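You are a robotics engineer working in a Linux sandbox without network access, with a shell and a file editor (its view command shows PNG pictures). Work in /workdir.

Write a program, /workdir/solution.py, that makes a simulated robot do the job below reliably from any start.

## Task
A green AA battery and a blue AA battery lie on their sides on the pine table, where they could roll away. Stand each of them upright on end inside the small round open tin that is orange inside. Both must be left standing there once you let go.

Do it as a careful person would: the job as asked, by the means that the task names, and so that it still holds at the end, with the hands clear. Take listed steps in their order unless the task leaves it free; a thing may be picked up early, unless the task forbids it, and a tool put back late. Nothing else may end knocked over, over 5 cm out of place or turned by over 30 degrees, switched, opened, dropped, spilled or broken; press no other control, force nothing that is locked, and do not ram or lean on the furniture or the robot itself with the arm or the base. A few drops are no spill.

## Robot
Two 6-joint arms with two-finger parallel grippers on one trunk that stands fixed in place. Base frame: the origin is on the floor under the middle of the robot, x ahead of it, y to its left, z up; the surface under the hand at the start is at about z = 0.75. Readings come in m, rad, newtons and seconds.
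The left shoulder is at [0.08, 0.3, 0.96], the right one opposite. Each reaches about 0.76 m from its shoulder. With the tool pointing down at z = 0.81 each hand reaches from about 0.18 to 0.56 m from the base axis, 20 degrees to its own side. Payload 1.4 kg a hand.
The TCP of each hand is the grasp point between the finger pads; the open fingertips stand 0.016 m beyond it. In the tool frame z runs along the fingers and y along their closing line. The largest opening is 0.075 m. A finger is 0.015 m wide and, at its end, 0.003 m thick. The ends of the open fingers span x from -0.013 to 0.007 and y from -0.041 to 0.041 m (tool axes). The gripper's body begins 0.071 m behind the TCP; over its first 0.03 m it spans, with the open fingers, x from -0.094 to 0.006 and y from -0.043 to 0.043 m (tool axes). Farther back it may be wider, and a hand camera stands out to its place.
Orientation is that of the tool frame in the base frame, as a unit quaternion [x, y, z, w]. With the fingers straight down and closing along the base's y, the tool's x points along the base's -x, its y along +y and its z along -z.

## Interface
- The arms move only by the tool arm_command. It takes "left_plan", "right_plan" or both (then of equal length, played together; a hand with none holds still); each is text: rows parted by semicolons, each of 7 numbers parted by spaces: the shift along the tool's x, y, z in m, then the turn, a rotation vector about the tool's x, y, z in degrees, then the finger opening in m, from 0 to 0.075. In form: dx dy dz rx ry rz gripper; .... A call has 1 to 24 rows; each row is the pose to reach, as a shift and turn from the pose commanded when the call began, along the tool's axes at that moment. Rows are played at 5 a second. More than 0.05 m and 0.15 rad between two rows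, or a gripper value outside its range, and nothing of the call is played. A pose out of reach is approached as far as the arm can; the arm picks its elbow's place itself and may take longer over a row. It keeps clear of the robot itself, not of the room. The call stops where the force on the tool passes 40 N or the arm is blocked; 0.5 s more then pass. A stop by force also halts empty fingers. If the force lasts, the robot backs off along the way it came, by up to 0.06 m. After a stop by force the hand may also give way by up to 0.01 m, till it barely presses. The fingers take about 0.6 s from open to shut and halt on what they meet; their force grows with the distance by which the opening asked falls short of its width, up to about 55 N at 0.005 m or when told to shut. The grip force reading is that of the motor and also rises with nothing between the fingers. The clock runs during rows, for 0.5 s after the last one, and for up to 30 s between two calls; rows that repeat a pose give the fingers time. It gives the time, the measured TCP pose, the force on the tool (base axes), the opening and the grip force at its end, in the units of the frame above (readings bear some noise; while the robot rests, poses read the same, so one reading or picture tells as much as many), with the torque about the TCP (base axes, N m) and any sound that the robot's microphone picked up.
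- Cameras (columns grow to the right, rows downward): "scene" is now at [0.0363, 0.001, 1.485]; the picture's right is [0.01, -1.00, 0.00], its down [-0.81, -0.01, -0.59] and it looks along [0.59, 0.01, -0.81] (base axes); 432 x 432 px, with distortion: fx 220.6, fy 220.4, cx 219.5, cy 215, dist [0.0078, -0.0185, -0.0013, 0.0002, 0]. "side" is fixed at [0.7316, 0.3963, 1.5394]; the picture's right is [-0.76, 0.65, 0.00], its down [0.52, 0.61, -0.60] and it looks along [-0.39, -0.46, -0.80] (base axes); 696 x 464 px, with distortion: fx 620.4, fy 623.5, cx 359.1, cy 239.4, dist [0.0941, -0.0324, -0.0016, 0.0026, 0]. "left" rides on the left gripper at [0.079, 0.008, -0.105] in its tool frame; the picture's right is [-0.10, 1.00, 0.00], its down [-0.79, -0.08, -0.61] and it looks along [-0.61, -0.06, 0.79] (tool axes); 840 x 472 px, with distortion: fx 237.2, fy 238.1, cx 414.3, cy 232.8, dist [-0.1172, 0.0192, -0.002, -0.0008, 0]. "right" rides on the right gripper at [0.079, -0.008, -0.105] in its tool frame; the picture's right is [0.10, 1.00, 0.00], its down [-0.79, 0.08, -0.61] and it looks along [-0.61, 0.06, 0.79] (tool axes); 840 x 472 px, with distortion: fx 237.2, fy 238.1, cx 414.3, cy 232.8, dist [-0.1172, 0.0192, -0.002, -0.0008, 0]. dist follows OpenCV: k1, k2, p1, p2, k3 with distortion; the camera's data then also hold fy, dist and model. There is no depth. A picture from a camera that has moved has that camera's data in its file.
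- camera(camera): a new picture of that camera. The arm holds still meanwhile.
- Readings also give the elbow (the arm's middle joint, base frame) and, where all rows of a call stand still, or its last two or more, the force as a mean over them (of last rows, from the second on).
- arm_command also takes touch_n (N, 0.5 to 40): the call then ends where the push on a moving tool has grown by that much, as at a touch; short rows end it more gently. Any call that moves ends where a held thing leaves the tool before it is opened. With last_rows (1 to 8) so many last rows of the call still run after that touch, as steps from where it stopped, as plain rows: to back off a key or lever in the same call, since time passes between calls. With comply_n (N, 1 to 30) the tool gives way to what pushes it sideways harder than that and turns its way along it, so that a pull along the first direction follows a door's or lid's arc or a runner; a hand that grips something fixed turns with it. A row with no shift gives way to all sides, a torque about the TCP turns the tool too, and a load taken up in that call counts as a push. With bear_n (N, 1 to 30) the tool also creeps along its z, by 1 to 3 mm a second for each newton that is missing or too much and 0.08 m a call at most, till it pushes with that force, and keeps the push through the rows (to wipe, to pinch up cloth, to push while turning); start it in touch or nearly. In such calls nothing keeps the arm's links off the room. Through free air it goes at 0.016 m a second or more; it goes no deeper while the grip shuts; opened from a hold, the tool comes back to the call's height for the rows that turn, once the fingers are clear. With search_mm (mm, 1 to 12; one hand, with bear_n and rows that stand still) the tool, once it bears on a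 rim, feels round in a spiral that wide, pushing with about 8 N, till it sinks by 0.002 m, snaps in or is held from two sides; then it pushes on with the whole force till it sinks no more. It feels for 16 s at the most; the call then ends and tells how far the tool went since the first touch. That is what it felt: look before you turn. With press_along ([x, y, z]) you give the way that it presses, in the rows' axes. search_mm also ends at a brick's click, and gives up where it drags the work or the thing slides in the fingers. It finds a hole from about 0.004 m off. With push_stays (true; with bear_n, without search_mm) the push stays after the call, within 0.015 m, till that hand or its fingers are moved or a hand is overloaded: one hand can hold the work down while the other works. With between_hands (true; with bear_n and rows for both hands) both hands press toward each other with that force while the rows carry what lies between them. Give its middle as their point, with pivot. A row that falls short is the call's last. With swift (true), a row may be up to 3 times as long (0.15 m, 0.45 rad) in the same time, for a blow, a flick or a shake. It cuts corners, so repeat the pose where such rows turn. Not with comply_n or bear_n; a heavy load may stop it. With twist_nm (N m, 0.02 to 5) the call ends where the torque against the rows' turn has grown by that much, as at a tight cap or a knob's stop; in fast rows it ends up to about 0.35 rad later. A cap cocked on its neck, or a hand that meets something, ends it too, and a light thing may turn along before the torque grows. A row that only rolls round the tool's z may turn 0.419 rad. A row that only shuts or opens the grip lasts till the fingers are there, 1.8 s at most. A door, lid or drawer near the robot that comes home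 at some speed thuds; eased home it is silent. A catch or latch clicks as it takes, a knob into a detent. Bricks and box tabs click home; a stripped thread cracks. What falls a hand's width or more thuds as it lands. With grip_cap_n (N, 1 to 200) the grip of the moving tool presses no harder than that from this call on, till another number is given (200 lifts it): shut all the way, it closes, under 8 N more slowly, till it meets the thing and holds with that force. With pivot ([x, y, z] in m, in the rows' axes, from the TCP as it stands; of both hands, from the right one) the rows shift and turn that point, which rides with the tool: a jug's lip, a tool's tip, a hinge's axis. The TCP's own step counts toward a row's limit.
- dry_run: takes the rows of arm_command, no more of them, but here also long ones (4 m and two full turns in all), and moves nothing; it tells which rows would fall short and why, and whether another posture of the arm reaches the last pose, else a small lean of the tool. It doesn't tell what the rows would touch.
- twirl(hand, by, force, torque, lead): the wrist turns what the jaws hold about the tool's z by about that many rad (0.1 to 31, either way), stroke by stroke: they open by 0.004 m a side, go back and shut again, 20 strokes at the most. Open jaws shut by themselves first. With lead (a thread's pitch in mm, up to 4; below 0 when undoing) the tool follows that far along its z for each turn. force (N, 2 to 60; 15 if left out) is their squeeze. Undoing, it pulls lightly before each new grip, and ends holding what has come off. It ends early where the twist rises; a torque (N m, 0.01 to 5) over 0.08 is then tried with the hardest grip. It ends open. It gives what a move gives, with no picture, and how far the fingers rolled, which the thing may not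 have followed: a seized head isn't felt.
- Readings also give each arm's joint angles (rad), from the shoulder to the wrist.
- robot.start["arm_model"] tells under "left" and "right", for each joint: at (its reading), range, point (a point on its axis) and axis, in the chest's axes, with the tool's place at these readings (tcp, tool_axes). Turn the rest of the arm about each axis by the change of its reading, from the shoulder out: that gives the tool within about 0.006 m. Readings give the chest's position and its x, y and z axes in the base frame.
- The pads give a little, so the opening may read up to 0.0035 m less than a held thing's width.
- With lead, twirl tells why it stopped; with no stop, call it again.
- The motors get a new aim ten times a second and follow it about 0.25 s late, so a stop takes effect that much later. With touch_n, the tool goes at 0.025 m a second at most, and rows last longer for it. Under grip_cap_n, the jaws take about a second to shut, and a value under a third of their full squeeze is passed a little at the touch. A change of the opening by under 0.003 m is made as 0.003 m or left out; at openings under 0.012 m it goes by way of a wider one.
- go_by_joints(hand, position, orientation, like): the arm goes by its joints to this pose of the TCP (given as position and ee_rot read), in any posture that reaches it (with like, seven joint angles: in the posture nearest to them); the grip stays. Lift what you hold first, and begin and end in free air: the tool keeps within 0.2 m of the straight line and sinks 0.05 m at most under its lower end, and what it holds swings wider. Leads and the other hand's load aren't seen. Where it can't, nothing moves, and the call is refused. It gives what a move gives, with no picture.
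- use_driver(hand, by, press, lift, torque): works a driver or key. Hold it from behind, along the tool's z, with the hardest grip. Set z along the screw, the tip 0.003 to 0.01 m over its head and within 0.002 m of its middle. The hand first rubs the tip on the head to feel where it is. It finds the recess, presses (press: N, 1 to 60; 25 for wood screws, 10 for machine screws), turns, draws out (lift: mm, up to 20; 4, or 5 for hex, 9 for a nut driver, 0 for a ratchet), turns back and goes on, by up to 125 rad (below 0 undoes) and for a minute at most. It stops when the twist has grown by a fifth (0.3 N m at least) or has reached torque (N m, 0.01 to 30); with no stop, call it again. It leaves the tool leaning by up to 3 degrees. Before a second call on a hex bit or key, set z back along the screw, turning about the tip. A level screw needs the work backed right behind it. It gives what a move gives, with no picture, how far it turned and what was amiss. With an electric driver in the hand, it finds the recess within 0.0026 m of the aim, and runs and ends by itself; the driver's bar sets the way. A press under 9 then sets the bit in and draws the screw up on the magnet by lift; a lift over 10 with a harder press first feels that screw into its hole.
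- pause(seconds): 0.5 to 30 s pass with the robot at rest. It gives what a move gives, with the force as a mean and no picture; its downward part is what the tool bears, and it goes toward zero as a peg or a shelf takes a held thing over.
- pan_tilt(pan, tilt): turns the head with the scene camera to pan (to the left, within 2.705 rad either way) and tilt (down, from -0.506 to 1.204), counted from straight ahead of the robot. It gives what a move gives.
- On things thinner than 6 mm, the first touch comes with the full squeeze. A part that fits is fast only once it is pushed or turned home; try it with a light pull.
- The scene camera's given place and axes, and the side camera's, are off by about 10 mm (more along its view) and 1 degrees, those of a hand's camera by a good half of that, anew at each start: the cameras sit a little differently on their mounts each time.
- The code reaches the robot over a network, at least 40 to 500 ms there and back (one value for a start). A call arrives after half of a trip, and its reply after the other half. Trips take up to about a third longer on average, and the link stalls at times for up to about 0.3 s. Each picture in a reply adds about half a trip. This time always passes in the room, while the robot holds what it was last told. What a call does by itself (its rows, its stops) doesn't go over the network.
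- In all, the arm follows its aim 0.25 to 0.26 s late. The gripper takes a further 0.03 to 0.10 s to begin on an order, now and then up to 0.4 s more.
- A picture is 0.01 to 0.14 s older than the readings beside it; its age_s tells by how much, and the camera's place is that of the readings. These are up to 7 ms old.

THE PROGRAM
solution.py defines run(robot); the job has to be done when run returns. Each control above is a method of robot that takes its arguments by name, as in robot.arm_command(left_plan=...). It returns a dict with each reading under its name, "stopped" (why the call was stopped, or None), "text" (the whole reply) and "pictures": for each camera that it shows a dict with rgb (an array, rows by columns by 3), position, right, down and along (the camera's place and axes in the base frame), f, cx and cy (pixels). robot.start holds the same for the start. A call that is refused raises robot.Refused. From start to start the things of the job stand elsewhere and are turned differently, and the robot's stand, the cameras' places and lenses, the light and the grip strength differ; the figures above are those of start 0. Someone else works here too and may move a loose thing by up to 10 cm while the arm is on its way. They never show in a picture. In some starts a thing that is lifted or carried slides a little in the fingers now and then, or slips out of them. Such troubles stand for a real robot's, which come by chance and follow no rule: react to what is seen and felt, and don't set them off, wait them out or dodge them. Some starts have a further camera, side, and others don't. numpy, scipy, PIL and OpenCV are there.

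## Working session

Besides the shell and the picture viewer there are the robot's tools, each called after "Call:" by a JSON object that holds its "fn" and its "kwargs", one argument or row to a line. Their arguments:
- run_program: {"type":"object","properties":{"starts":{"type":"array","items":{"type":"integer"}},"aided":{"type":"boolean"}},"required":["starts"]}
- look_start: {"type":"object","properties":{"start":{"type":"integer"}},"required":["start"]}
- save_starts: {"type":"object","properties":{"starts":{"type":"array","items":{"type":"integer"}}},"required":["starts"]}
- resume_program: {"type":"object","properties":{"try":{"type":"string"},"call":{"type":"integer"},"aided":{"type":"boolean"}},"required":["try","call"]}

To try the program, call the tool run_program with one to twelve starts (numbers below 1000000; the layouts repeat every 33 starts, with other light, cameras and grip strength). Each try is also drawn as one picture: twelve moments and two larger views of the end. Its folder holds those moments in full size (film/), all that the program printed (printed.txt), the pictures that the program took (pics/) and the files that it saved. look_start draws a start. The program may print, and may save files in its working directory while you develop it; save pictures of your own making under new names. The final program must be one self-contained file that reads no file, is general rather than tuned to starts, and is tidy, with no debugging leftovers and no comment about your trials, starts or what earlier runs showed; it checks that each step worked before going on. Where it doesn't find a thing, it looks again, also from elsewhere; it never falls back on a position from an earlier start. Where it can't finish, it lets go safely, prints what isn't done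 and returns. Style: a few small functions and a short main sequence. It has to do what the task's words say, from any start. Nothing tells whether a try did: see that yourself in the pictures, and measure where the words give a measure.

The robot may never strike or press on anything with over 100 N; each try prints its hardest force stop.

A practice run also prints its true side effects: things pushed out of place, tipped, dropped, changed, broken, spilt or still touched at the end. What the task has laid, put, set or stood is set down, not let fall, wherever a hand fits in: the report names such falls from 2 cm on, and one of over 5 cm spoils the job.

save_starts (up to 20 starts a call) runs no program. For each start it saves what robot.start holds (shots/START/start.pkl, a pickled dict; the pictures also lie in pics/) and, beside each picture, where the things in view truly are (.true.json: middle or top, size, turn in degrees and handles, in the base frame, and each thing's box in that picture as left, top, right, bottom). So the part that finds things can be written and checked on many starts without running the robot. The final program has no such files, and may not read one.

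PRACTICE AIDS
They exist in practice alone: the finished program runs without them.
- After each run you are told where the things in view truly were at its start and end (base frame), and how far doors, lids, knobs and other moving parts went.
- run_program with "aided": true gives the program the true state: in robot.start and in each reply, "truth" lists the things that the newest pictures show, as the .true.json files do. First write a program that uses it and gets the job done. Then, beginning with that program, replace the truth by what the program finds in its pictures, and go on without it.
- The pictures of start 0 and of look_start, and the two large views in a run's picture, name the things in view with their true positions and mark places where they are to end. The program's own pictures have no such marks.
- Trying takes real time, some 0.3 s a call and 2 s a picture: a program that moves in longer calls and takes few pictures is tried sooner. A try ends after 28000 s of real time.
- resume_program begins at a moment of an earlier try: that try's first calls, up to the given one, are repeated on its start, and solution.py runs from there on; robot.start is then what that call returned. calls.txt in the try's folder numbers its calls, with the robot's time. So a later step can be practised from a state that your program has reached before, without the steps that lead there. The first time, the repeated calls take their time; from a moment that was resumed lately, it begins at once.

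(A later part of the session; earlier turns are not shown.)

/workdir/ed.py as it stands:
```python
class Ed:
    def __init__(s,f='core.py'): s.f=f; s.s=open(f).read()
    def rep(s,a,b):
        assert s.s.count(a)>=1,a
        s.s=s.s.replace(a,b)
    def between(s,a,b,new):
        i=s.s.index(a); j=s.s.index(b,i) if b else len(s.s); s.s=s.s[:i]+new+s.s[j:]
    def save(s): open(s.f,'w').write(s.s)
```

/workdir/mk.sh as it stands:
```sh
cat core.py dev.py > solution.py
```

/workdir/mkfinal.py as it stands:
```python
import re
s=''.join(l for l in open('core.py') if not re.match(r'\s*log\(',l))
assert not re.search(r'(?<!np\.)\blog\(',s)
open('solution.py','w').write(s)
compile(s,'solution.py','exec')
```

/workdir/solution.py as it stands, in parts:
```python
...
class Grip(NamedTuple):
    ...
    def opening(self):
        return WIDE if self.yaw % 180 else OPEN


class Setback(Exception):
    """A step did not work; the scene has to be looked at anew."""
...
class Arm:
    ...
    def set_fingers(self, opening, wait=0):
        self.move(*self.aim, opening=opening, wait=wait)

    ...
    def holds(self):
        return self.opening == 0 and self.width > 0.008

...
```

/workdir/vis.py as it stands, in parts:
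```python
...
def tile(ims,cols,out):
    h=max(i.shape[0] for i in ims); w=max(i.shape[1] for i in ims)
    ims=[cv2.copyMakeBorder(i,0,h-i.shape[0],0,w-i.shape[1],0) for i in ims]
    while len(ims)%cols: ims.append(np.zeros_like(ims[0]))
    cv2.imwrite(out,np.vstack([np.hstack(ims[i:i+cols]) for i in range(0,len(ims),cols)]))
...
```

```bash
cd /workdir && cut -c1-200 runs/035_start185/trace.txt | grep -v -E '^(mount|tin|upright|seen)' | sed -n 1,140p | grep -E -n 'pic|aside|plan|PRINT|stopped|battery' | head -70; grep -n -A3 -B2 '^aside' runs/035_start185/trace.txt | cut -c1-220
```

```text
1:  #2 pic scene [[0.5, 0.032, 0.858] y140.0 t90] [[0.554, -0.217, 0.757] y-170.0 t155]
10:  #9 pic left [[0.5, 0.032, 0.858] y140.0 t90] [[0.554, -0.217, 0.757] y-170.0 t155]
14:  #14 pic scene [[0.5, 0.032, 0.858] y140.0 t90] [[0.554, -0.217, 0.757] y-170.0 t155]
16:battery blue Battery(centre=array([ 0.5488, -0.219 ,  0.7571]), axis=array([-0.9699, -0.2433,  0.    ]), trust=np.float32(0.17980039), score=np.float32(1.1876512))
17:plan right (-15, 0, 180, 0) Battery(centre=array([0.33  , 0.15  , 0.7571]), axis=array([-0.4077, -0.9131,  0.    ]), trust=0.0, score=0.0)
23:  #19 pic right [[0.5, 0.032, 0.858] y140.0 t90] [[0.554, -0.217, 0.757] y-170.0 t155]
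26:  #22 pic right [[0.5, 0.032, 0.858] y140.0 t90] [[0.554, -0.217, 0.757] y-170.0 t155]
29:  #25 pic right [[0.5, 0.032, 0.858] y140.0 t90] [[0.554, -0.217, 0.757] y-170.0 t155]
39:  #35 pic right [[0.5, 0.032, 0.858] y140.0 t90] [[0.554, -0.217, 0.757] y-170.0 t155]
41:aside [0.029  0.0295 0.    ]
42:  #37 r t206.1 [ 0.5778 -0.1801  0.8179] lag [0. 0. 0.] [0. 0. 0.] F[1.4, -0.1, 0.3] w0.0 stopped in row 4 (right hand): the held thing left the tool; the commanded pose is now the measured one
43:PRINT Setback: stopped in row 4 (right hand): the held thing left the tool; the commanded pose is now the measured one
48:  #43 pic scene [[0.5, 0.032, 0.858] y140.0 t90] [[0.577, -0.182, 0.757] y-171.0 t130]
50:battery blue Battery(centre=array([ 0.5754, -0.1851,  0.7571]), axis=array([-0.9908, -0.1355,  0.    ]), trust=np.float32(0.014253378), score=np.float32(1.1830454))
51:plan right (-15, 0, 180, 0) Battery(centre=array([0.33  , 0.15  , 0.7571]), axis=array([-0.4077, -0.9131,  0.    ]), trust=0.0, score=0.0)
57:  #48 pic right [[0.5, 0.032, 0.858] y140.0 t90] [[0.577, -0.182, 0.757] y-171.0 t130]
60:  #51 pic right [[0.5, 0.032, 0.858] y140.0 t90] [[0.577, -0.182, 0.757] y-171.0 t130]
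63:  #54 pic right [[0.5, 0.032, 0.858] y140.0 t90] [[0.577, -0.182, 0.757] y-171.0 t130]
70:  #61 pic right [[0.5, 0.032, 0.858] y140.0 t90] [[0.577, -0.182, 0.757] y-171.0 t130]
72:aside [0. 0. 0.]
88:plan left (25, 0, 0, 0.008) None
100:  #87 pic left [[0.5, 0.032, 0.858] y140.0 t90] [[0.336, 0.148, 0.757] y-113.0 t135]
103:  #90 pic left [[0.5, 0.032, 0.858] y140.0 t90] [[0.336, 0.148, 0.757] y-113.0 t135]
106:  #93 pic left [[0.5, 0.032, 0.858] y140.0 t90] [[0.336, 0.148, 0.757] y-113.0 t135]
116:  #103 pic left [[0.5, 0.032, 0.858] y140.0 t90] [[0.336, 0.148, 0.757] y-113.0 t135]
118:aside [0. 0. 0.]
119:  #105 l t297.7 [0.3281 0.1454 0.8115] lag [0. 0. 0.] [0. 0. 0.] F[1.5, -1.9, -1.1] w0.0 stopped in row 3 (left hand): the held thing left the tool; the commanded pose is now the measured one
120:PRINT Setback: stopped in row 3 (left hand): the held thing left the tool; the commanded pose is now the measured one
125:  #111 pic scene [[0.5, 0.032, 0.858] y140.0 t90] [[0.324, 0.136, 0.757] y-117.0 t98]
127:battery blue Battery(centre=array([0.3214, 0.1253, 0.7571]), axis=array([-0.406 , -0.9139,  0.    ]), trust=np.float32(0.064098954), score=np.float32(1.1067231))
128:plan left (20, 0, 0, 0.008) None
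135:  #117 pic left [[0.5, 0.032, 0.858] y140.0 t90] [[0.324, 0.136, 0.757] y-117.0 t98]
138:  #120 pic left [[0.5, 0.032, 0.858] y140.0 t90] [[0.324, 0.136, 0.757] y-117.0 t98]
50-seen Battery(centre=array([ 0.5503, -0.2155,  0.76  ]), axis=array([-0.9909, -0.1343,  0.    ]), trust=np.float32(2.003998), score=np.float32(1.3403316)) 0.7381
51-  #36 r t203.8 [ 0.5471 -0.2094  0.7675] lag [ 2.1  5.2 17.3] [ 0.9 -0.6  0.3] F[-6.6, -0.1, 5.1] w0.013 
52:aside [0.029  0.0295 0.    ]
53-  #37 r t206.1 [ 0.5778 -0.1801  0.8179] lag [0. 0. 0.] [0. 0. 0.] F[1.4, -0.1, 0.3] w0.0 stopped in row 4 (right hand): the held thing left the tool; the commanded pose is now the measured one
54-PRINT Setback: stopped in row 4 (right hand): the held thing left the tool; the commanded pose is now the measured one
55-  #38 r t208.0 [ 0.577  -0.1797  0.8703] lag [-0.7  0.4 -2.6] [-0.2  0.4  0. ] F[12.8, 2.6, -0.2] w0.0 
--
85-seen Battery(centre=array([ 0.5736, -0.1799,  0.7608]), axis=array([-0.9907, -0.136 ,  0.    ]), trust=np.float32(1.803707), score=np.float32(1.3934923)) 0.7307
86-  #62 r t238.7 [ 0.5742 -0.1786  0.7685] lag [2.9 0.4 8.1] [ 0.5 -0.7 -0.2] F[-7.7, -2.0, 1.3] w0.013 
87:aside [0. 0. 0.]
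88-  #63 r t240.2 [ 0.5748 -0.1786  0.8094] lag [ 0.6  0.  -4.1] [ 0.2  0.2 -0.2] F[2.1, 0.0, -0.8] w0.013 
89-travel right inf
90-  #64 r t241.9 [ 0.5269 -0.1905  0.9139] lag [2.6 0.3 1.4] [ 0.3 -0.6 -0.1] F[7.1, 1.0, 1.6] w0.013 
--
139-seen Battery(centre=array([0.3416, 0.1547, 0.761 ]), axis=array([-0.4017, -0.9158,  0.    ]), trust=np.float32(1.5088537), score=np.float32(1.6457312)) -0.0694
140-  #104 l t296.1 [0.3269 0.1465 0.7702] lag [-7.9  6.2 13.8] [ 2.8  1.6 -0.7] F[-3.8, -0.9, 8.0] w0.013 
141:aside [0. 0. 0.]
142-  #105 l t297.7 [0.3281 0.1454 0.8115] lag [0. 0. 0.] [0. 0. 0.] F[1.5, -1.9, -1.1] w0.0 stopped in row 3 (left hand): the held thing left the tool; the commanded pose is now the measured one
143-PRINT Setback: stopped in row 3 (left hand): the held thing left the tool; the commanded pose is now the measured one
144-  #106 l t299.6 [0.327  0.1473 0.8615] lag [-1.1  1.9 -5. ] [ 0.2  0.3 -0.3] F[0.3, -0.1, -2.6] w0.0 
--
182-seen Battery(centre=array([0.3294, 0.1433, 0.7605]), axis=array([-0.46  , -0.8879,  0.    ]), trust=np.float32(1.2831804), score=np.float32(1.6321658)) -0.1633
183-  #134 l t335.2 [0.3151 0.1344 0.7695] lag [-6.9  3.1 12.1] [ 1.7  1.  -0.3] F[-4.8, 0.3, 8.4] w0.0132 
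184:aside [0. 0. 0.]
185-  #135 l t336.8 [0.3145 0.1358 0.8087] lag [-0.6  1.4 -5.8] [ 1.   0.3 -0.1] F[0.2, 0.6, -1.8] w0.0132 
186-travel left 0.05
187-  #136 l t338.1 [0.3148 0.1359 0.9273] lag [ 0.7  0.5 -1.6] [-0.2 -0.1 -0.2] F[-1.5, 3.5, -1.2] w0.0132 
```

```bash
cd /workdir && export OMP_NUM_THREADS=1 && cp core.py core_035.py && sh mk.sh && time python3 t_heads5.py all 2>&1 | tail -40
```

```text
('020_start102', 226, 'green', 2, 0.022, 0.858, False, 0.92)
('020_start104', 134, 'green', 2, 0.016, 0.858, False, 1.13)
('020_start104', 182, 'green', 2, 0.02, 0.858, False, 1.11)
('020_start108', 84, 'green', 2, 0.021, 0.858, False, 1.1)
('020_start108', 165, 'green', 2, 0.023, 0.858, False, 1.15)
('020_start109', 106, 'green', 2, 0.019, 0.858, False, 0.86)
('021_start102', 178, 'green', 2, 0.022, 0.858, False, 0.96)
('021_start113', 114, 'green', 2, 0.02, 0.858, False, 0.86)
('021_start114', 114, 'green', 2, 0.022, 0.858, False, 1.1)
('021_start114', 202, 'green', 2, 0.022, 0.858, False, 1.08)
('021_start116', 101, 'green', 2, 0.02, 0.858, False, 0.88)
('021_start121', 122, 'green', 2, 0.024, 0.858, False, 0.93)
('023_start122', 210, 'green', 2, 0.022, 0.858, False, 1.0)
('026_start128', 83, 'green', 2, 0.022, 0.858, False, 1.03)
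('026_start134', 67, 'green', 2, 0.02, 0.858, False, 0.85)
('026_start135', 80, 'green', 2, 0.021, 0.858, False, 0.92)
('026_start524', 138, 'green', 2, 0.019, 0.858, False, 0.8)
('026_start525', 68, 'green', 2, 0.02, 0.858, False, 0.95)
('026_start531', 138, 'green', 2, 0.022, 0.858, False, 0.77)
('026_start537', 66, 'green', 2, 0.023, 0.858, False, 1.01)
('027_start141', 163, 'green', 2, 0.02, 0.858, False, 0.99)
('027_start147', 65, 'green', 2, 0.021, 0.858, False, 0.95)
('027_start148', 77, 'green', 2, 0.025, 0.858, False, 0.92)
('027_start149', 101, 'green', 2, 0.02, 0.858, False, 1.03)
('5', 0, 'blue', 2, 0.235, 0.757, False, 0.51)
('14', 0, 'blue', 2, 0.301, 0.757, False, 0.79)
('25', 0, 'blue', 2, 0.247, 0.757, False, 0.69)
('32', 0, 'blue', 2, 0.141, 0.757, False, 0.72)
('38', 0, 'blue', 2, 0.215, 0.757, False, 0.57)
('500', 0, 'blue', 2, 0.217, 0.757, False, 0.65)
('501', 0, 'blue', 2, 0.382, 0.757, False, 0.78)
('509', 0, 'blue', 2, 0.129, 0.757, False, 0.52)
('520', 0, 'blue', 2, 0.245, 0.757, False, 0.62)
('527', 0, 'blue', 2, 0.142, 0.757, False, 0.71)
('533', 0, 'blue', 2, 0.264, 0.757, False, 0.72)
[[0.41438751 0.22499995]
 [0.44267313 0.23086131]
 [0.66286248 0.24452625]
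 [0.72433626 0.37425002]
 [0.73453748 0.41388861]]
real	3m43.514s
user	6m44.930s
sys	0m32.588s
```

Call:
{"fn": "run_program", "kwargs": {
  "starts": [176,186,187,188,189,190,191,192,193,194,195,196],
  "aided": true
}}

```text
start 176: the program ran to its end; ended at 302 s after 263 calls; force stops 0; side effects: none; picture: runs/036_start176/film.png
truly, at the start (base frame, m): rechargeable aa battery middle [0.591, 0.172, 0.757], turned 113.0 degrees; round pick tin middle [0.552, -0.02, 0.84], turned 0.0 degrees; rechargeable aa battery middle [0.525, -0.197, 0.757], turned -142.0 degrees; eraser middle [0.682, 0.2, 0.756], turned 0.0 degrees; lid middle [0.572, -0.02, 0.82], turned 0.0 degrees; tin of toffees middle [0.572, -0.02, 0.788], turned 0.0 degrees; pick tin lid middle [0.732, -0.2, 0.753], turned 0.0 degrees
truly, at the end (base frame, m): rechargeable aa battery middle [0.568, -0.02, 0.858], turned 43.0 degrees; round pick tin middle [0.552, -0.02, 0.84], turned 0.0 degrees; rechargeable aa battery middle [0.54, -0.017, 0.858], turned -152.0 degrees
Setback: stopped in row 4 (left hand): the held thing left the tool; the commanded pose is now the measured one
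The green battery stands in the tin.
The blue battery stands in the tin.

start 186: the program ran to its end; ended at 181 s after 193 calls; force stops 0; side effects: none; picture: runs/036_start186/film.png
truly, at the start (base frame, m): rechargeable aa battery middle [0.47, 0.262, 0.757], turned 156.0 degrees; round pick tin middle [0.636, 0.08, 0.84], turned 0.0 degrees; rechargeable aa battery middle [0.495, -0.237, 0.757], turned -44.0 degrees; lid middle [0.656, 0.08, 0.82], turned 0.0 degrees; tin of toffees middle [0.656, 0.08, 0.788], turned 0.0 degrees; eraser middle [0.766, 0.3, 0.756], turned 0.0 degrees
truly, at the end (base frame, m): rechargeable aa battery middle [0.654, 0.079, 0.858], turned 19.0 degrees; round pick tin middle [0.636, 0.08, 0.84], turned 0.0 degrees; rechargeable aa battery middle [0.624, 0.082, 0.858], turned 151.0 degrees
The green battery stands in the tin.
The blue battery stands in the tin.

start 187: the program ran to its end; ended at 260 s after 209 calls; force stops 0; side effects: none; picture: runs/036_start187/film.png
truly, at the start (base frame, m): rechargeable aa battery middle [0.568, 0.16, 0.757], turned -22.0 degrees; round pick tin middle [0.52, -0.021, 0.84], turned 0.0 degrees; rechargeable aa battery middle [0.413, -0.267, 0.757], turned 139.0 degrees; eraser middle [0.65, 0.199, 0.756], turned 0.0 degrees; lid middle [0.54, -0.021, 0.82], turned 0.0 degrees; tin of toffees middle [0.54, -0.021, 0.788], turned 0.0 degrees; pick tin lid middle [0.7, -0.201, 0.753], turned 0.0 degrees
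truly, at the end (base frame, m): rechargeable aa battery middle [0.538, -0.021, 0.858], turned 108.0 degrees; round pick tin middle [0.52, -0.021, 0.84], turned 0.0 degrees; rechargeable aa battery middle [0.51, -0.017, 0.858], turned -140.0 degrees
The green battery stands in the tin.
The blue battery stands in the tin.

start 188: the program ran to its end; ended at 268 s after 202 calls; force stops 0; side effects: none; picture: runs/036_start188/film.png
truly, at the start (base frame, m): rechargeable aa battery middle [0.45, -0.09, 0.757], turned -17.0 degrees; round pick tin middle [0.52, -0.212, 0.84], turned 0.0 degrees; rechargeable aa battery middle [0.488, -0.39, 0.757], turned -68.0 degrees; lid middle [0.54, -0.212, 0.82], turned 0.0 degrees; tin of toffees middle [0.54, -0.212, 0.788], turned 0.0 degrees; pick tin lid middle [0.7, -0.392, 0.753], turned 0.0 degrees; eraser middle [0.65, 0.008, 0.756], turned 0.0 degrees
truly, at the end (base frame, m): rechargeable aa battery middle [0.537, -0.221, 0.858], turned -70.0 degrees; round pick tin middle [0.52, -0.212, 0.84], turned 0.0 degrees; rechargeable aa battery middle [0.509, -0.205, 0.858], turned -169.0 degrees
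Setback: the green battery is not where it was
The green battery stands in the tin.
The blue battery stands in the tin.

start 189: the program ran to its end; ended at 238 s after 212 calls; force stops 0; side effects: none; picture: runs/036_start189/film.png
truly, at the start (base frame, m): rechargeable aa battery middle [0.32, 0.187, 0.757], turned -16.0 degrees; round pick tin middle [0.458, 0.006, 0.84], turned 45.0 degrees; rechargeable aa battery middle [0.582, -0.177, 0.757], turned -112.0 degrees; eraser middle [0.395, 0.253, 0.756], turned 45.0 degrees; lid middle [0.472, 0.02, 0.82], turned 45.0 degrees; tin of toffees middle [0.472, 0.02, 0.788], turned 45.0 degrees; pick tin lid middle [0.713, 0.006, 0.753], turned 45.0 degrees
truly, at the end (base frame, m): rechargeable aa battery middle [0.478, 0.002, 0.858], turned -79.0 degrees; round pick tin middle [0.458, 0.006, 0.84], turned 45.0 degrees; rechargeable aa battery middle [0.442, 0.006, 0.858], turned 161.0 degrees; eraser middle [0.395, 0.253, 0.756], turned 45.0 degrees
Setback: the green battery is not where it was
The green battery stands in the tin.
The blue battery stands in the tin.

start 190: the program ran to its end; ended at 177 s after 177 calls; force stops 0; side effects: none; picture: runs/036_start190/film.png
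truly, at the start (base frame, m): rechargeable aa battery middle [0.467, 0.103, 0.757], turned -174.0 degrees; round pick tin middle [0.57, -0.155, 0.84], turned 0.0 degrees; rechargeable aa battery middle [0.399, -0.441, 0.757], turned 101.0 degrees; lid middle [0.59, -0.155, 0.82], turned 0.0 degrees; tin of toffees middle [0.59, -0.155, 0.788], turned 0.0 degrees; pick tin lid middle [0.75, -0.335, 0.753], turned 0.0 degrees; eraser middle [0.7, 0.065, 0.756], turned 0.0 degrees
truly, at the end (base frame, m): rechargeable aa battery middle [0.588, -0.158, 0.858], turned -55.0 degrees; round pick tin middle [0.57, -0.155, 0.84], turned 0.0 degrees; rechargeable aa battery middle [0.558, -0.148, 0.858], turned -166.0 degrees
Setback: the green battery is not where it was
The green battery stands in the tin.
The blue battery stands in the tin.

start 191: the program ran to its end; ended at 373 s after 339 calls; force stops 0; side effects: none; picture: runs/036_start191/film.png
truly, at the start (base frame, m): rechargeable aa battery middle [0.339, 0.149, 0.757], turned 8.0 degrees; round pick tin middle [0.57, -0.045, 0.84], turned 0.0 degrees; rechargeable aa battery middle [0.621, -0.188, 0.757], turned 25.0 degrees; lid middle [0.59, -0.045, 0.82], turned 0.0 degrees; tin of toffees middle [0.59, -0.045, 0.788], turned 0.0 degrees; eraser middle [0.7, 0.175, 0.756], turned 0.0 degrees; pick tin lid middle [0.75, -0.225, 0.753], turned 0.0 degrees
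truly, at the end (base frame, m): rechargeable aa battery middle [0.591, -0.048, 0.858], turned -7.0 degrees; round pick tin middle [0.57, -0.045, 0.84], turned 0.0 degrees; rechargeable aa battery middle [0.557, -0.043, 0.858], turned -133.0 degrees
Setback: the green battery is not where it was
Setback: stopped (left hand): the held thing left the tool; the commanded pose is now the measured one
Setback: stopped in row 3 (left hand): the held thing left the tool; the commanded pose is now the measured one
The green battery stands in the tin.
The blue battery stands in the tin.

start 192: the program ran to its end; ended at 152 s after 154 calls; force stops 0; side effects: none; picture: runs/036_start192/film.png
truly, at the start (base frame, m): rechargeable aa battery middle [0.528, 0.202, 0.757], turned 87.0 degrees; round pick tin middle [0.568, -0.07, 0.84], turned 0.0 degrees; rechargeable aa battery middle [0.47, -0.194, 0.757], turned 86.0 degrees; lid middle [0.588, -0.07, 0.82], turned 0.0 degrees; tin of toffees middle [0.588, -0.07, 0.788], turned 0.0 degrees; eraser middle [0.698, 0.15, 0.756], turned 0.0 degrees; pick tin lid middle [0.748, -0.25, 0.753], turned 0.0 degrees
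truly, at the end (base frame, m): rechargeable aa battery middle [0.583, -0.071, 0.858], turned 136.0 degrees; round pick tin middle [0.568, -0.07, 0.84], turned 0.0 degrees; rechargeable aa battery middle [0.554, -0.07, 0.858], turned -161.0 degrees
The green battery stands in the tin.
The blue battery stands in the tin.

start 193: the program ran to its end; ended at 189 s after 197 calls; force stops 0; side effects: none; picture: runs/036_start193/film.png
truly, at the start (base frame, m): rechargeable aa battery middle [0.293, 0.261, 0.757], turned -58.0 degrees; round pick tin middle [0.52, 0.124, 0.84], turned 0.0 degrees; rechargeable aa battery middle [0.386, -0.19, 0.757], turned -51.0 degrees; lid middle [0.54, 0.124, 0.82], turned 0.0 degrees; tin of toffees middle [0.54, 0.124, 0.788], turned 0.0 degrees; eraser middle [0.65, 0.344, 0.756], turned 0.0 degrees; pick tin lid middle [0.7, -0.056, 0.753], turned 0.0 degrees
truly, at the end (base frame, m): rechargeable aa battery middle [0.538, 0.13, 0.858], turned 92.0 degrees; round pick tin middle [0.52, 0.124, 0.84], turned 0.0 degrees; rechargeable aa battery middle [0.51, 0.123, 0.858], turned -156.0 degrees
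Setback: stopped (left hand): the held thing left the tool; the commanded pose is now the measured one
The green battery stands in the tin.
The blue battery stands in the tin.

start 194: the program ran to its end; ended at 176 s after 197 calls; force stops 0; side effects: none; picture: runs/036_start194/film.png
truly, at the start (base frame, m): rechargeable aa battery middle [0.284, 0.082, 0.757], turned -168.0 degrees; round pick tin middle [0.52, -0.1, 0.84], turned 0.0 degrees; rechargeable aa battery middle [0.304, -0.264, 0.757], turned 127.0 degrees; lid middle [0.54, -0.1, 0.82], turned 0.0 degrees; tin of toffees middle [0.54, -0.1, 0.788], turned 0.0 degrees; pick tin lid middle [0.7, -0.28, 0.753], turned 0.0 degrees; eraser middle [0.65, 0.12, 0.756], turned 0.0 degrees
truly, at the end (base frame, m): rechargeable aa battery middle [0.539, -0.106, 0.858], turned 103.0 degrees; round pick tin middle [0.52, -0.1, 0.84], turned 0.0 degrees; rechargeable aa battery middle [0.508, -0.093, 0.858], turned -145.0 degrees
The green battery stands in the tin.
The blue battery stands in the tin.

start 195: the program ran to its end; ended at 163 s after 157 calls; force stops 0; side effects: none; picture: runs/036_start195/film.png
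truly, at the start (base frame, m): rechargeable aa battery middle [0.395, 0.284, 0.757], turned 97.0 degrees; round pick tin middle [0.52, -0.017, 0.84], turned 0.0 degrees; rechargeable aa battery middle [0.392, -0.243, 0.757], turned 176.0 degrees; eraser middle [0.65, 0.203, 0.756], turned 0.0 degrees; lid middle [0.54, -0.017, 0.82], turned 0.0 degrees; tin of toffees middle [0.54, -0.017, 0.788], turned 0.0 degrees; pick tin lid middle [0.7, -0.197, 0.753], turned 0.0 degrees
truly, at the end (base frame, m): rechargeable aa battery middle [0.539, -0.023, 0.858], turned 145.0 degrees; round pick tin middle [0.52, -0.017, 0.84], turned 0.0 degrees; rechargeable aa battery middle [0.509, -0.012, 0.858], turned -154.0 degrees
The green battery stands in the tin.
The blue battery stands in the tin.

start 196: the program ran to its end; ended at 159 s after 175 calls; force stops 0; side effects: none; picture: runs/036_start196/film.png
truly, at the start (base frame, m): rechargeable aa battery middle [0.471, 0.284, 0.757], turned 21.0 degrees; round pick tin middle [0.528, 0.03, 0.84], turned 0.0 degrees; rechargeable aa battery middle [0.447, -0.306, 0.757], turned -95.0 degrees; eraser middle [0.658, 0.25, 0.756], turned 0.0 degrees; lid middle [0.548, 0.03, 0.82], turned 0.0 degrees; tin of toffees middle [0.548, 0.03, 0.788], turned 0.0 degrees; pick tin lid middle [0.708, -0.15, 0.753], turned 0.0 degrees
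truly, at the end (base frame, m): rechargeable aa battery middle [0.544, 0.028, 0.858], turned 130.0 degrees; round pick tin middle [0.528, 0.03, 0.84], turned 0.0 degrees; rechargeable aa battery middle [0.512, 0.032, 0.858], turned -147.0 degrees
Setback: stopped in row 4 (left hand): the held thing left the tool; the commanded pose is now the measured one
The green battery stands in the tin.
The blue battery stands in the tin.
```

```bash
cd /workdir && python3 mkfinal.py && awk 'length>120{print FILENAME": "FNR}' solution.py; md5sum solution.py
```

```text
2d6b6cdf23b60e2facc4bc42d04a37e0  solution.py
```

Call:
{"fn": "run_program", "kwargs": {
  "starts": [197,198,199,200,201,202,203,204,205,206,207,208],
  "aided": false
}}

```text
start 197: the program ran to its end; ended at 180 s after 187 calls; force stops 0; side effects: none; picture: runs/037_start197/film.png
truly, at the start (base frame, m): rechargeable aa battery middle [0.472, -0.038, 0.757], turned 4.0 degrees; round pick tin middle [0.52, -0.232, 0.84], turned 0.0 degrees; rechargeable aa battery middle [0.465, -0.391, 0.757], turned 77.0 degrees; lid middle [0.54, -0.232, 0.82], turned 0.0 degrees; tin of toffees middle [0.54, -0.232, 0.788], turned 0.0 degrees; pick tin lid middle [0.7, -0.412, 0.753], turned 0.0 degrees; eraser middle [0.65, -0.012, 0.756], turned 0.0 degrees
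truly, at the end (base frame, m): rechargeable aa battery middle [0.537, -0.238, 0.858], turned 111.0 degrees; round pick tin middle [0.52, -0.232, 0.84], turned 0.0 degrees; rechargeable aa battery middle [0.511, -0.226, 0.858], turned 107.0 degrees
The green battery stands in the tin.
The blue battery stands in the tin.

start 198: the program ran to its end; ended at 142 s after 150 calls; force stops 0; side effects: none; picture: runs/037_start198/film.png
truly, at the start (base frame, m): rechargeable aa battery middle [0.468, 0.178, 0.757], turned 43.0 degrees; round pick tin middle [0.624, 0.03, 0.84], turned 0.0 degrees; rechargeable aa battery middle [0.578, -0.149, 0.757], turned 85.0 degrees; lid middle [0.644, 0.03, 0.82], turned 0.0 degrees; tin of toffees middle [0.644, 0.03, 0.788], turned 0.0 degrees; eraser middle [0.754, 0.25, 0.756], turned 0.0 degrees
truly, at the end (base frame, m): rechargeable aa battery middle [0.644, 0.028, 0.858], turned 145.0 degrees; round pick tin middle [0.624, 0.03, 0.84], turned 0.0 degrees; rechargeable aa battery middle [0.613, 0.035, 0.858], turned -153.0 degrees
The green battery stands in the tin.
The blue battery stands in the tin.

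start 199: the program ran to its end; ended at 415 s after 334 calls; force stops 0; side effects: none; picture: runs/037_start199/film.png
truly, at the start (base frame, m): rechargeable aa battery middle [0.456, 0.312, 0.757], turned -45.0 degrees; round pick tin middle [0.52, 0.073, 0.84], turned 0.0 degrees; rechargeable aa battery middle [0.515, -0.135, 0.757], turned -97.0 degrees; lid middle [0.54, 0.073, 0.82], turned 0.0 degrees; eraser middle [0.65, 0.293, 0.756], turned 0.0 degrees; tin of toffees middle [0.54, 0.073, 0.788], turned 0.0 degrees; pick tin lid middle [0.7, -0.107, 0.753], turned 0.0 degrees
truly, at the end (base frame, m): rechargeable aa battery middle [0.539, 0.076, 0.858], turned 21.0 degrees; round pick tin middle [0.52, 0.073, 0.84], turned 0.0 degrees; rechargeable aa battery middle [0.51, 0.08, 0.858], turned 99.0 degrees
Setback: the green battery is not where it was
Setback: the blue battery slipped out
The right arm could not be parked: stopped in row 1 (right hand): the held thing left the tool; the commanded pose is now the measured one
Setback: stopped (right hand): the held thing left the tool; the commanded pose is now the measured one
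Setback: the blue battery has swung round in the fingers
The green battery stands in the tin.
The blue battery stands in the tin.

start 200: the program ran to its end; ended at 137 s after 114 calls; force stops 0; side effects: none; picture: runs/037_start200/film.png
truly, at the start (base frame, m): rechargeable aa battery middle [0.359, 0.169, 0.757], turned -112.0 degrees; round pick tin middle [0.52, -0.099, 0.84], turned 0.0 degrees; rechargeable aa battery middle [0.309, -0.358, 0.757], turned -29.0 degrees; lid middle [0.54, -0.099, 0.82], turned 0.0 degrees; tin of toffees middle [0.54, -0.099, 0.788], turned 0.0 degrees; pick tin lid middle [0.7, -0.279, 0.753], turned 0.0 degrees; eraser middle [0.65, 0.121, 0.756], turned 0.0 degrees
truly, at the end (base frame, m): rechargeable aa battery middle [0.538, -0.105, 0.858], turned 125.0 degrees; round pick tin middle [0.52, -0.099, 0.84], turned 0.0 degrees; rechargeable aa battery middle [0.505, -0.092, 0.858], turned -162.0 degrees
The green battery stands in the tin.
The blue battery stands in the tin.

start 201: the program ran to its end; ended at 250 s after 205 calls; force stops 0; side effects: none; picture: runs/037_start201/film.png
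truly, at the start (base frame, m): rechargeable aa battery middle [0.455, 0.209, 0.757], turned 3.0 degrees; round pick tin middle [0.541, -0.02, 0.84], turned 0.0 degrees; rechargeable aa battery middle [0.537, -0.246, 0.757], turned -153.0 degrees; eraser middle [0.671, 0.2, 0.756], turned 0.0 degrees; lid middle [0.561, -0.02, 0.82], turned 0.0 degrees; tin of toffees middle [0.561, -0.02, 0.788], turned 0.0 degrees; pick tin lid middle [0.721, -0.2, 0.753], turned 0.0 degrees
truly, at the end (base frame, m): rechargeable aa battery middle [0.555, -0.02, 0.858], turned 130.0 degrees; round pick tin middle [0.541, -0.02, 0.84], turned 0.0 degrees; rechargeable aa battery middle [0.529, -0.016, 0.858], turned -90.0 degrees
The green battery stands in the tin.
The blue battery stands in the tin.

start 202: the program ran to its end; ended at 191 s after 197 calls; force stops 0; side effects: none; picture: runs/037_start202/film.png
truly, at the start (base frame, m): rechargeable aa battery middle [0.389, -0.06, 0.757], turned 131.0 degrees; round pick tin middle [0.47, -0.213, 0.84], turned 0.0 degrees; rechargeable aa battery middle [0.274, -0.319, 0.757], turned 91.0 degrees; lid middle [0.49, -0.213, 0.82], turned 0.0 degrees; tin of toffees middle [0.49, -0.213, 0.788], turned 0.0 degrees; pick tin lid middle [0.65, -0.393, 0.753], turned 0.0 degrees; eraser middle [0.6, 0.007, 0.756], turned 0.0 degrees
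truly, at the end (base frame, m): rechargeable aa battery middle [0.492, -0.218, 0.858], turned 141.0 degrees; round pick tin middle [0.47, -0.213, 0.84], turned 0.0 degrees; rechargeable aa battery middle [0.463, -0.204, 0.858], turned 118.0 degrees
Setback: the blue battery has swung round in the fingers
The green battery stands in the tin.
The blue battery stands in the tin.

start 203: the program ran to its end; ended at 136 s after 112 calls; force stops 0; side effects: none; picture: runs/037_start203/film.png
truly, at the start (base frame, m): rechargeable aa battery middle [0.406, 0.129, 0.757], turned 79.0 degrees; round pick tin middle [0.52, -0.15, 0.84], turned 0.0 degrees; rechargeable aa battery middle [0.366, -0.446, 0.757], turned 88.0 degrees; lid middle [0.54, -0.15, 0.82], turned 0.0 degrees; tin of toffees middle [0.54, -0.15, 0.788], turned 0.0 degrees; pick tin lid middle [0.7, -0.33, 0.753], turned 0.0 degrees; eraser middle [0.65, 0.07, 0.756], turned 0.0 degrees
truly, at the end (base frame, m): rechargeable aa battery middle [0.539, -0.16, 0.858], turned 86.0 degrees; round pick tin middle [0.52, -0.15, 0.84], turned 0.0 degrees; rechargeable aa battery middle [0.509, -0.145, 0.858], turned -146.0 degrees
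The green battery stands in the tin.
The blue battery stands in the tin.

start 204: the program ran to its end; ended at 187 s after 176 calls; force stops 0; side effects: none; picture: runs/037_start204/film.png
truly, at the start (base frame, m): rechargeable aa battery middle [0.381, -0.001, 0.757], turned 49.0 degrees; round pick tin middle [0.52, -0.155, 0.84], turned 0.0 degrees; rechargeable aa battery middle [0.555, -0.299, 0.757], turned -129.0 degrees; lid middle [0.54, -0.155, 0.82], turned 0.0 degrees; tin of toffees middle [0.54, -0.155, 0.788], turned 0.0 degrees; pick tin lid middle [0.7, -0.335, 0.753], turned 0.0 degrees; eraser middle [0.65, 0.065, 0.756], turned 0.0 degrees
truly, at the end (base frame, m): rechargeable aa battery middle [0.537, -0.163, 0.858], turned 148.0 degrees; round pick tin middle [0.52, -0.155, 0.84], turned 0.0 degrees; rechargeable aa battery middle [0.507, -0.151, 0.858], turned -157.0 degrees
The green battery stands in the tin.
The blue battery stands in the tin.

start 205: the program ran to its end; ended at 444 s after 360 calls; force stops 0; side effects: none; picture: runs/037_start205/film.png
truly, at the start (base frame, m): rechargeable aa battery middle [0.547, 0.336, 0.757], turned 88.0 degrees; round pick tin middle [0.57, 0.122, 0.84], turned 0.0 degrees; rechargeable aa battery middle [0.407, -0.186, 0.757], turned 27.0 degrees; pick tin lid middle [0.75, -0.058, 0.753], turned 0.0 degrees
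truly, at the end (base frame, m): rechargeable aa battery middle [0.586, 0.125, 0.858], turned 149.0 degrees; round pick tin middle [0.57, 0.122, 0.84], turned 0.0 degrees; rechargeable aa battery middle [0.559, 0.123, 0.858], turned -78.0 degrees
Setback: stopped (right hand): the held thing left the tool; the commanded pose is now the measured one
Setback: the blue battery has swung round in the fingers
Setback: the tin is out of reach as the blue battery is held
Setback: stopped (right hand): the held thing left the tool; the commanded pose is now the measured one
The green battery stands in the tin.
The blue battery stands in the tin.

start 206: the program ran to its end; ended at 307 s after 227 calls; force stops 0; side effects: none; picture: runs/037_start206/film.png
truly, at the start (base frame, m): rechargeable aa battery middle [0.574, 0.313, 0.757], turned -156.0 degrees; round pick tin middle [0.52, 0.126, 0.84], turned 0.0 degrees; rechargeable aa battery middle [0.473, -0.067, 0.757], turned -158.0 degrees; pick tin lid middle [0.7, -0.054, 0.753], turned 0.0 degrees
truly, at the end (base frame, m): rechargeable aa battery middle [0.539, 0.129, 0.858], turned 129.0 degrees; round pick tin middle [0.52, 0.126, 0.84], turned 0.0 degrees; rechargeable aa battery middle [0.514, 0.129, 0.858], turned 51.0 degrees
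Setback: the blue battery is not where it was
The green battery stands in the tin.
The blue battery stands in the tin.

start 207: the program ran to its end; ended at 181 s after 187 calls; force stops 0; side effects: none; picture: runs/037_start207/film.png
truly, at the start (base frame, m): rechargeable aa battery middle [0.343, 0.314, 0.757], turned -13.0 degrees; round pick tin middle [0.52, 0.163, 0.84], turned 0.0 degrees; rechargeable aa battery middle [0.557, -0.026, 0.757], turned -95.0 degrees; lid middle [0.54, 0.163, 0.82], turned 0.0 degrees; tin of toffees middle [0.54, 0.163, 0.788], turned 0.0 degrees; eraser middle [0.65, 0.383, 0.756], turned 0.0 degrees; pick tin lid middle [0.7, -0.017, 0.753], turned 0.0 degrees
truly, at the end (base frame, m): rechargeable aa battery middle [0.538, 0.165, 0.858], turned 153.0 degrees; round pick tin middle [0.52, 0.163, 0.84], turned 0.0 degrees; rechargeable aa battery middle [0.509, 0.162, 0.858], turned -145.0 degrees
The green battery stands in the tin.
The blue battery stands in the tin.

start 208: the program ran to its end; ended at 170 s after 161 calls; force stops 0; side effects: none; picture: runs/037_start208/film.png
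truly, at the start (base frame, m): rechargeable aa battery middle [0.513, 0.299, 0.757], turned 175.0 degrees; round pick tin middle [0.52, 0.061, 0.84], turned 0.0 degrees; rechargeable aa battery middle [0.308, -0.149, 0.757], turned 36.0 degrees; lid middle [0.54, 0.061, 0.82], turned 0.0 degrees; eraser middle [0.65, 0.281, 0.756], turned 0.0 degrees; tin of toffees middle [0.54, 0.061, 0.788], turned 0.0 degrees; pick tin lid middle [0.7, -0.119, 0.753], turned 0.0 degrees
truly, at the end (base frame, m): rechargeable aa battery middle [0.541, 0.061, 0.858], turned 100.0 degrees; round pick tin middle [0.52, 0.061, 0.84], turned 0.0 degrees; rechargeable aa battery middle [0.508, 0.056, 0.858], turned -67.0 degrees
Setback: the blue battery is not where it was
The green battery stands in the tin.
The blue battery stands in the tin.
```

View /workdir/runs/037_start205/film.png

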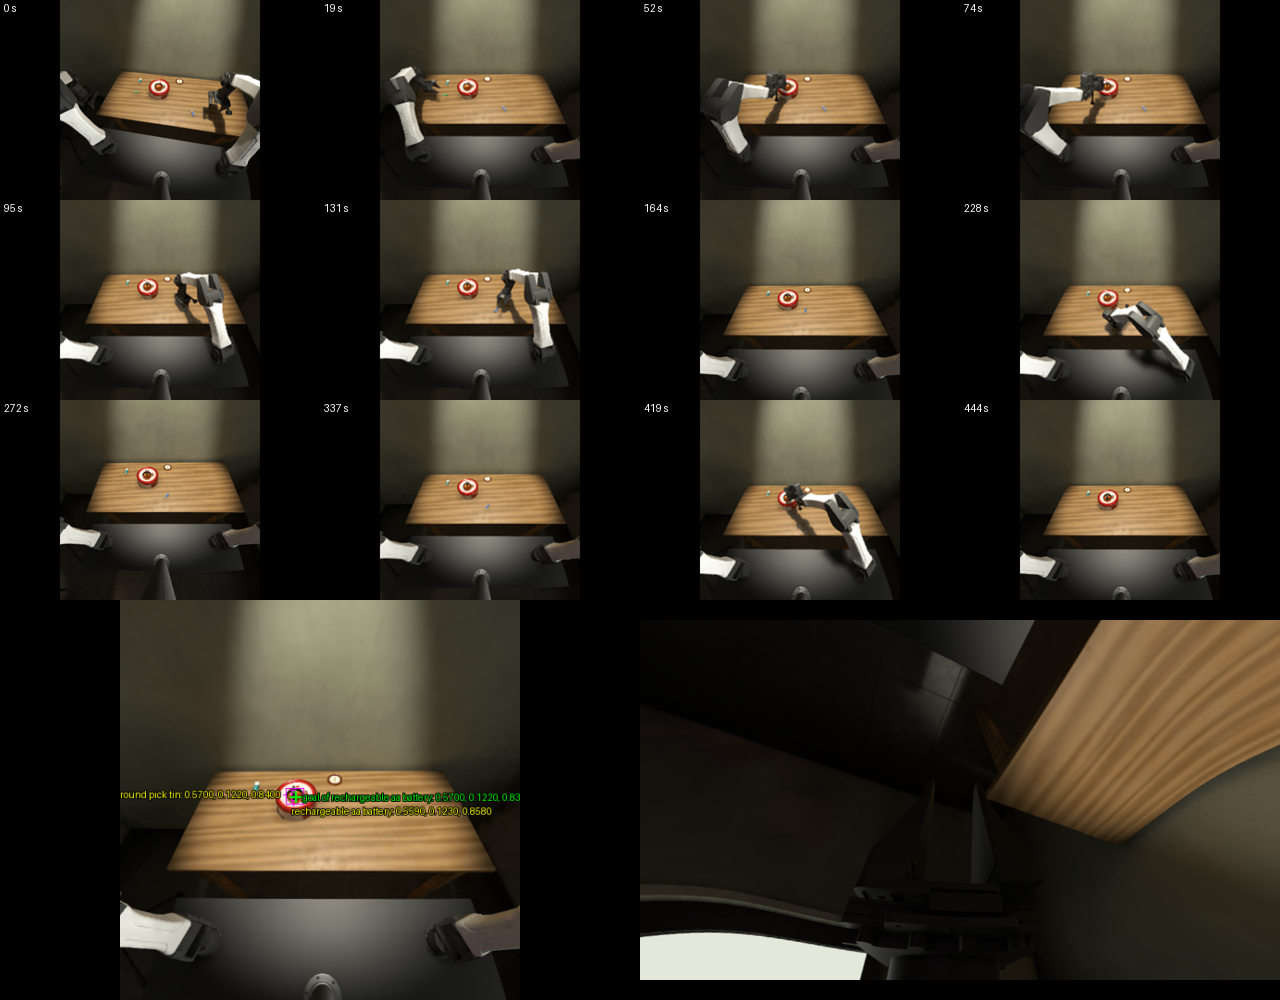

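```bash
cd /workdir && python3 - <<'E'
import cv2,glob,numpy as np
from vis import tile
ims=[]
for d in sorted(glob.glob('runs/037_*')):
    P=sorted(p for p in glob.glob(d+'/pics/*.png') if 'left' in p or 'right' in p)
    im=cv2.imread(P[-1])[20:300,270:570]
    im=(255*(im/255)**.75).astype(np.uint8); im=np.ascontiguousarray(im)
    cv2.putText(im,d[-3:],(5,18),0,.6,(255,255,255),2); ims.append(im)
tile(ims,4,'v/a.png')
E
```

```text
(no output)
```

View /workdir/v/a.png

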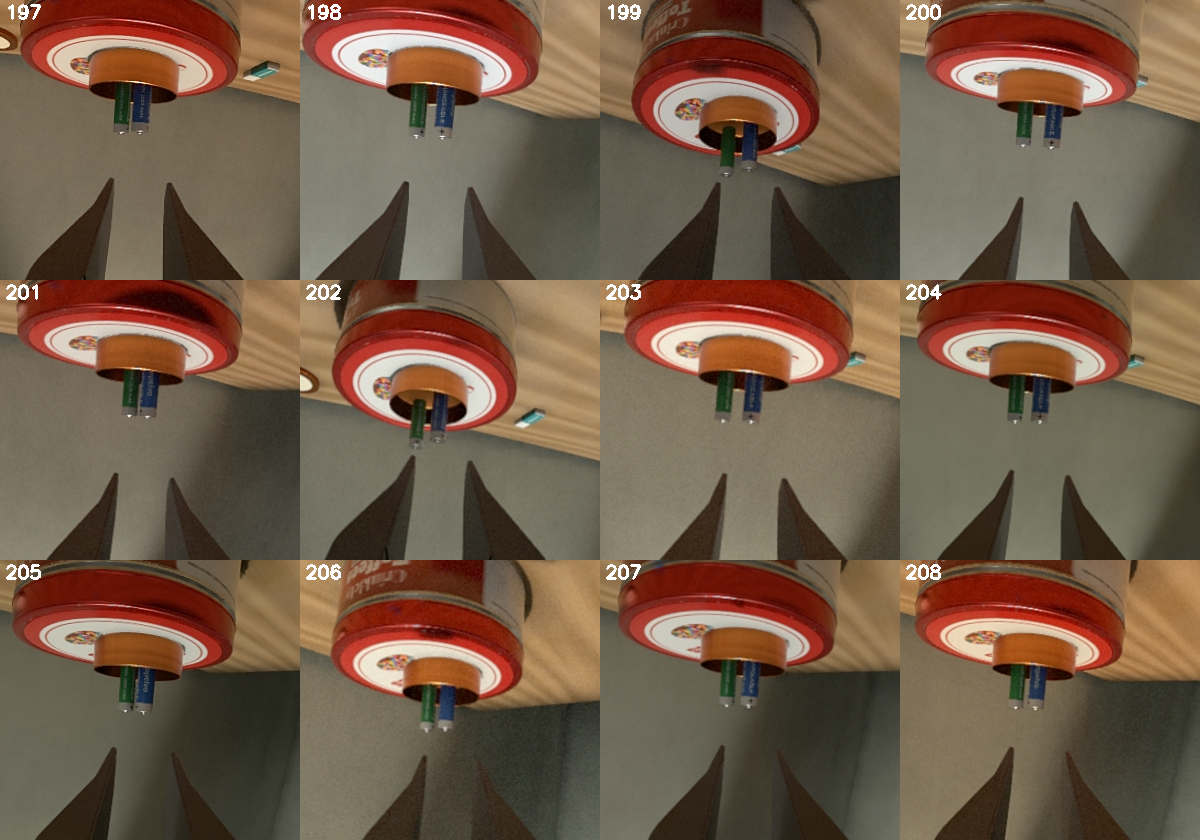

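```bash
cd /workdir && cp solution.py final_037.py && python3 - <<'E'
from ed import Ed
e=Ed()
e.rep('''    if not arm.holds():
        raise Setback(f"the {colour} battery slipped out")''','''    if not arm.holds():
        arm.set_fingers(grip.opening())
        raise Setback(f"the {colour} battery slipped out")''')
e.save()
E
python3 mkfinal.py && diff final_037.py solution.py; md5sum solution.py
```

```text
697a698
>         arm.set_fingers(grip.opening())
04f50a4b0f0ad81dc6d67d889a08e826  solution.py
```

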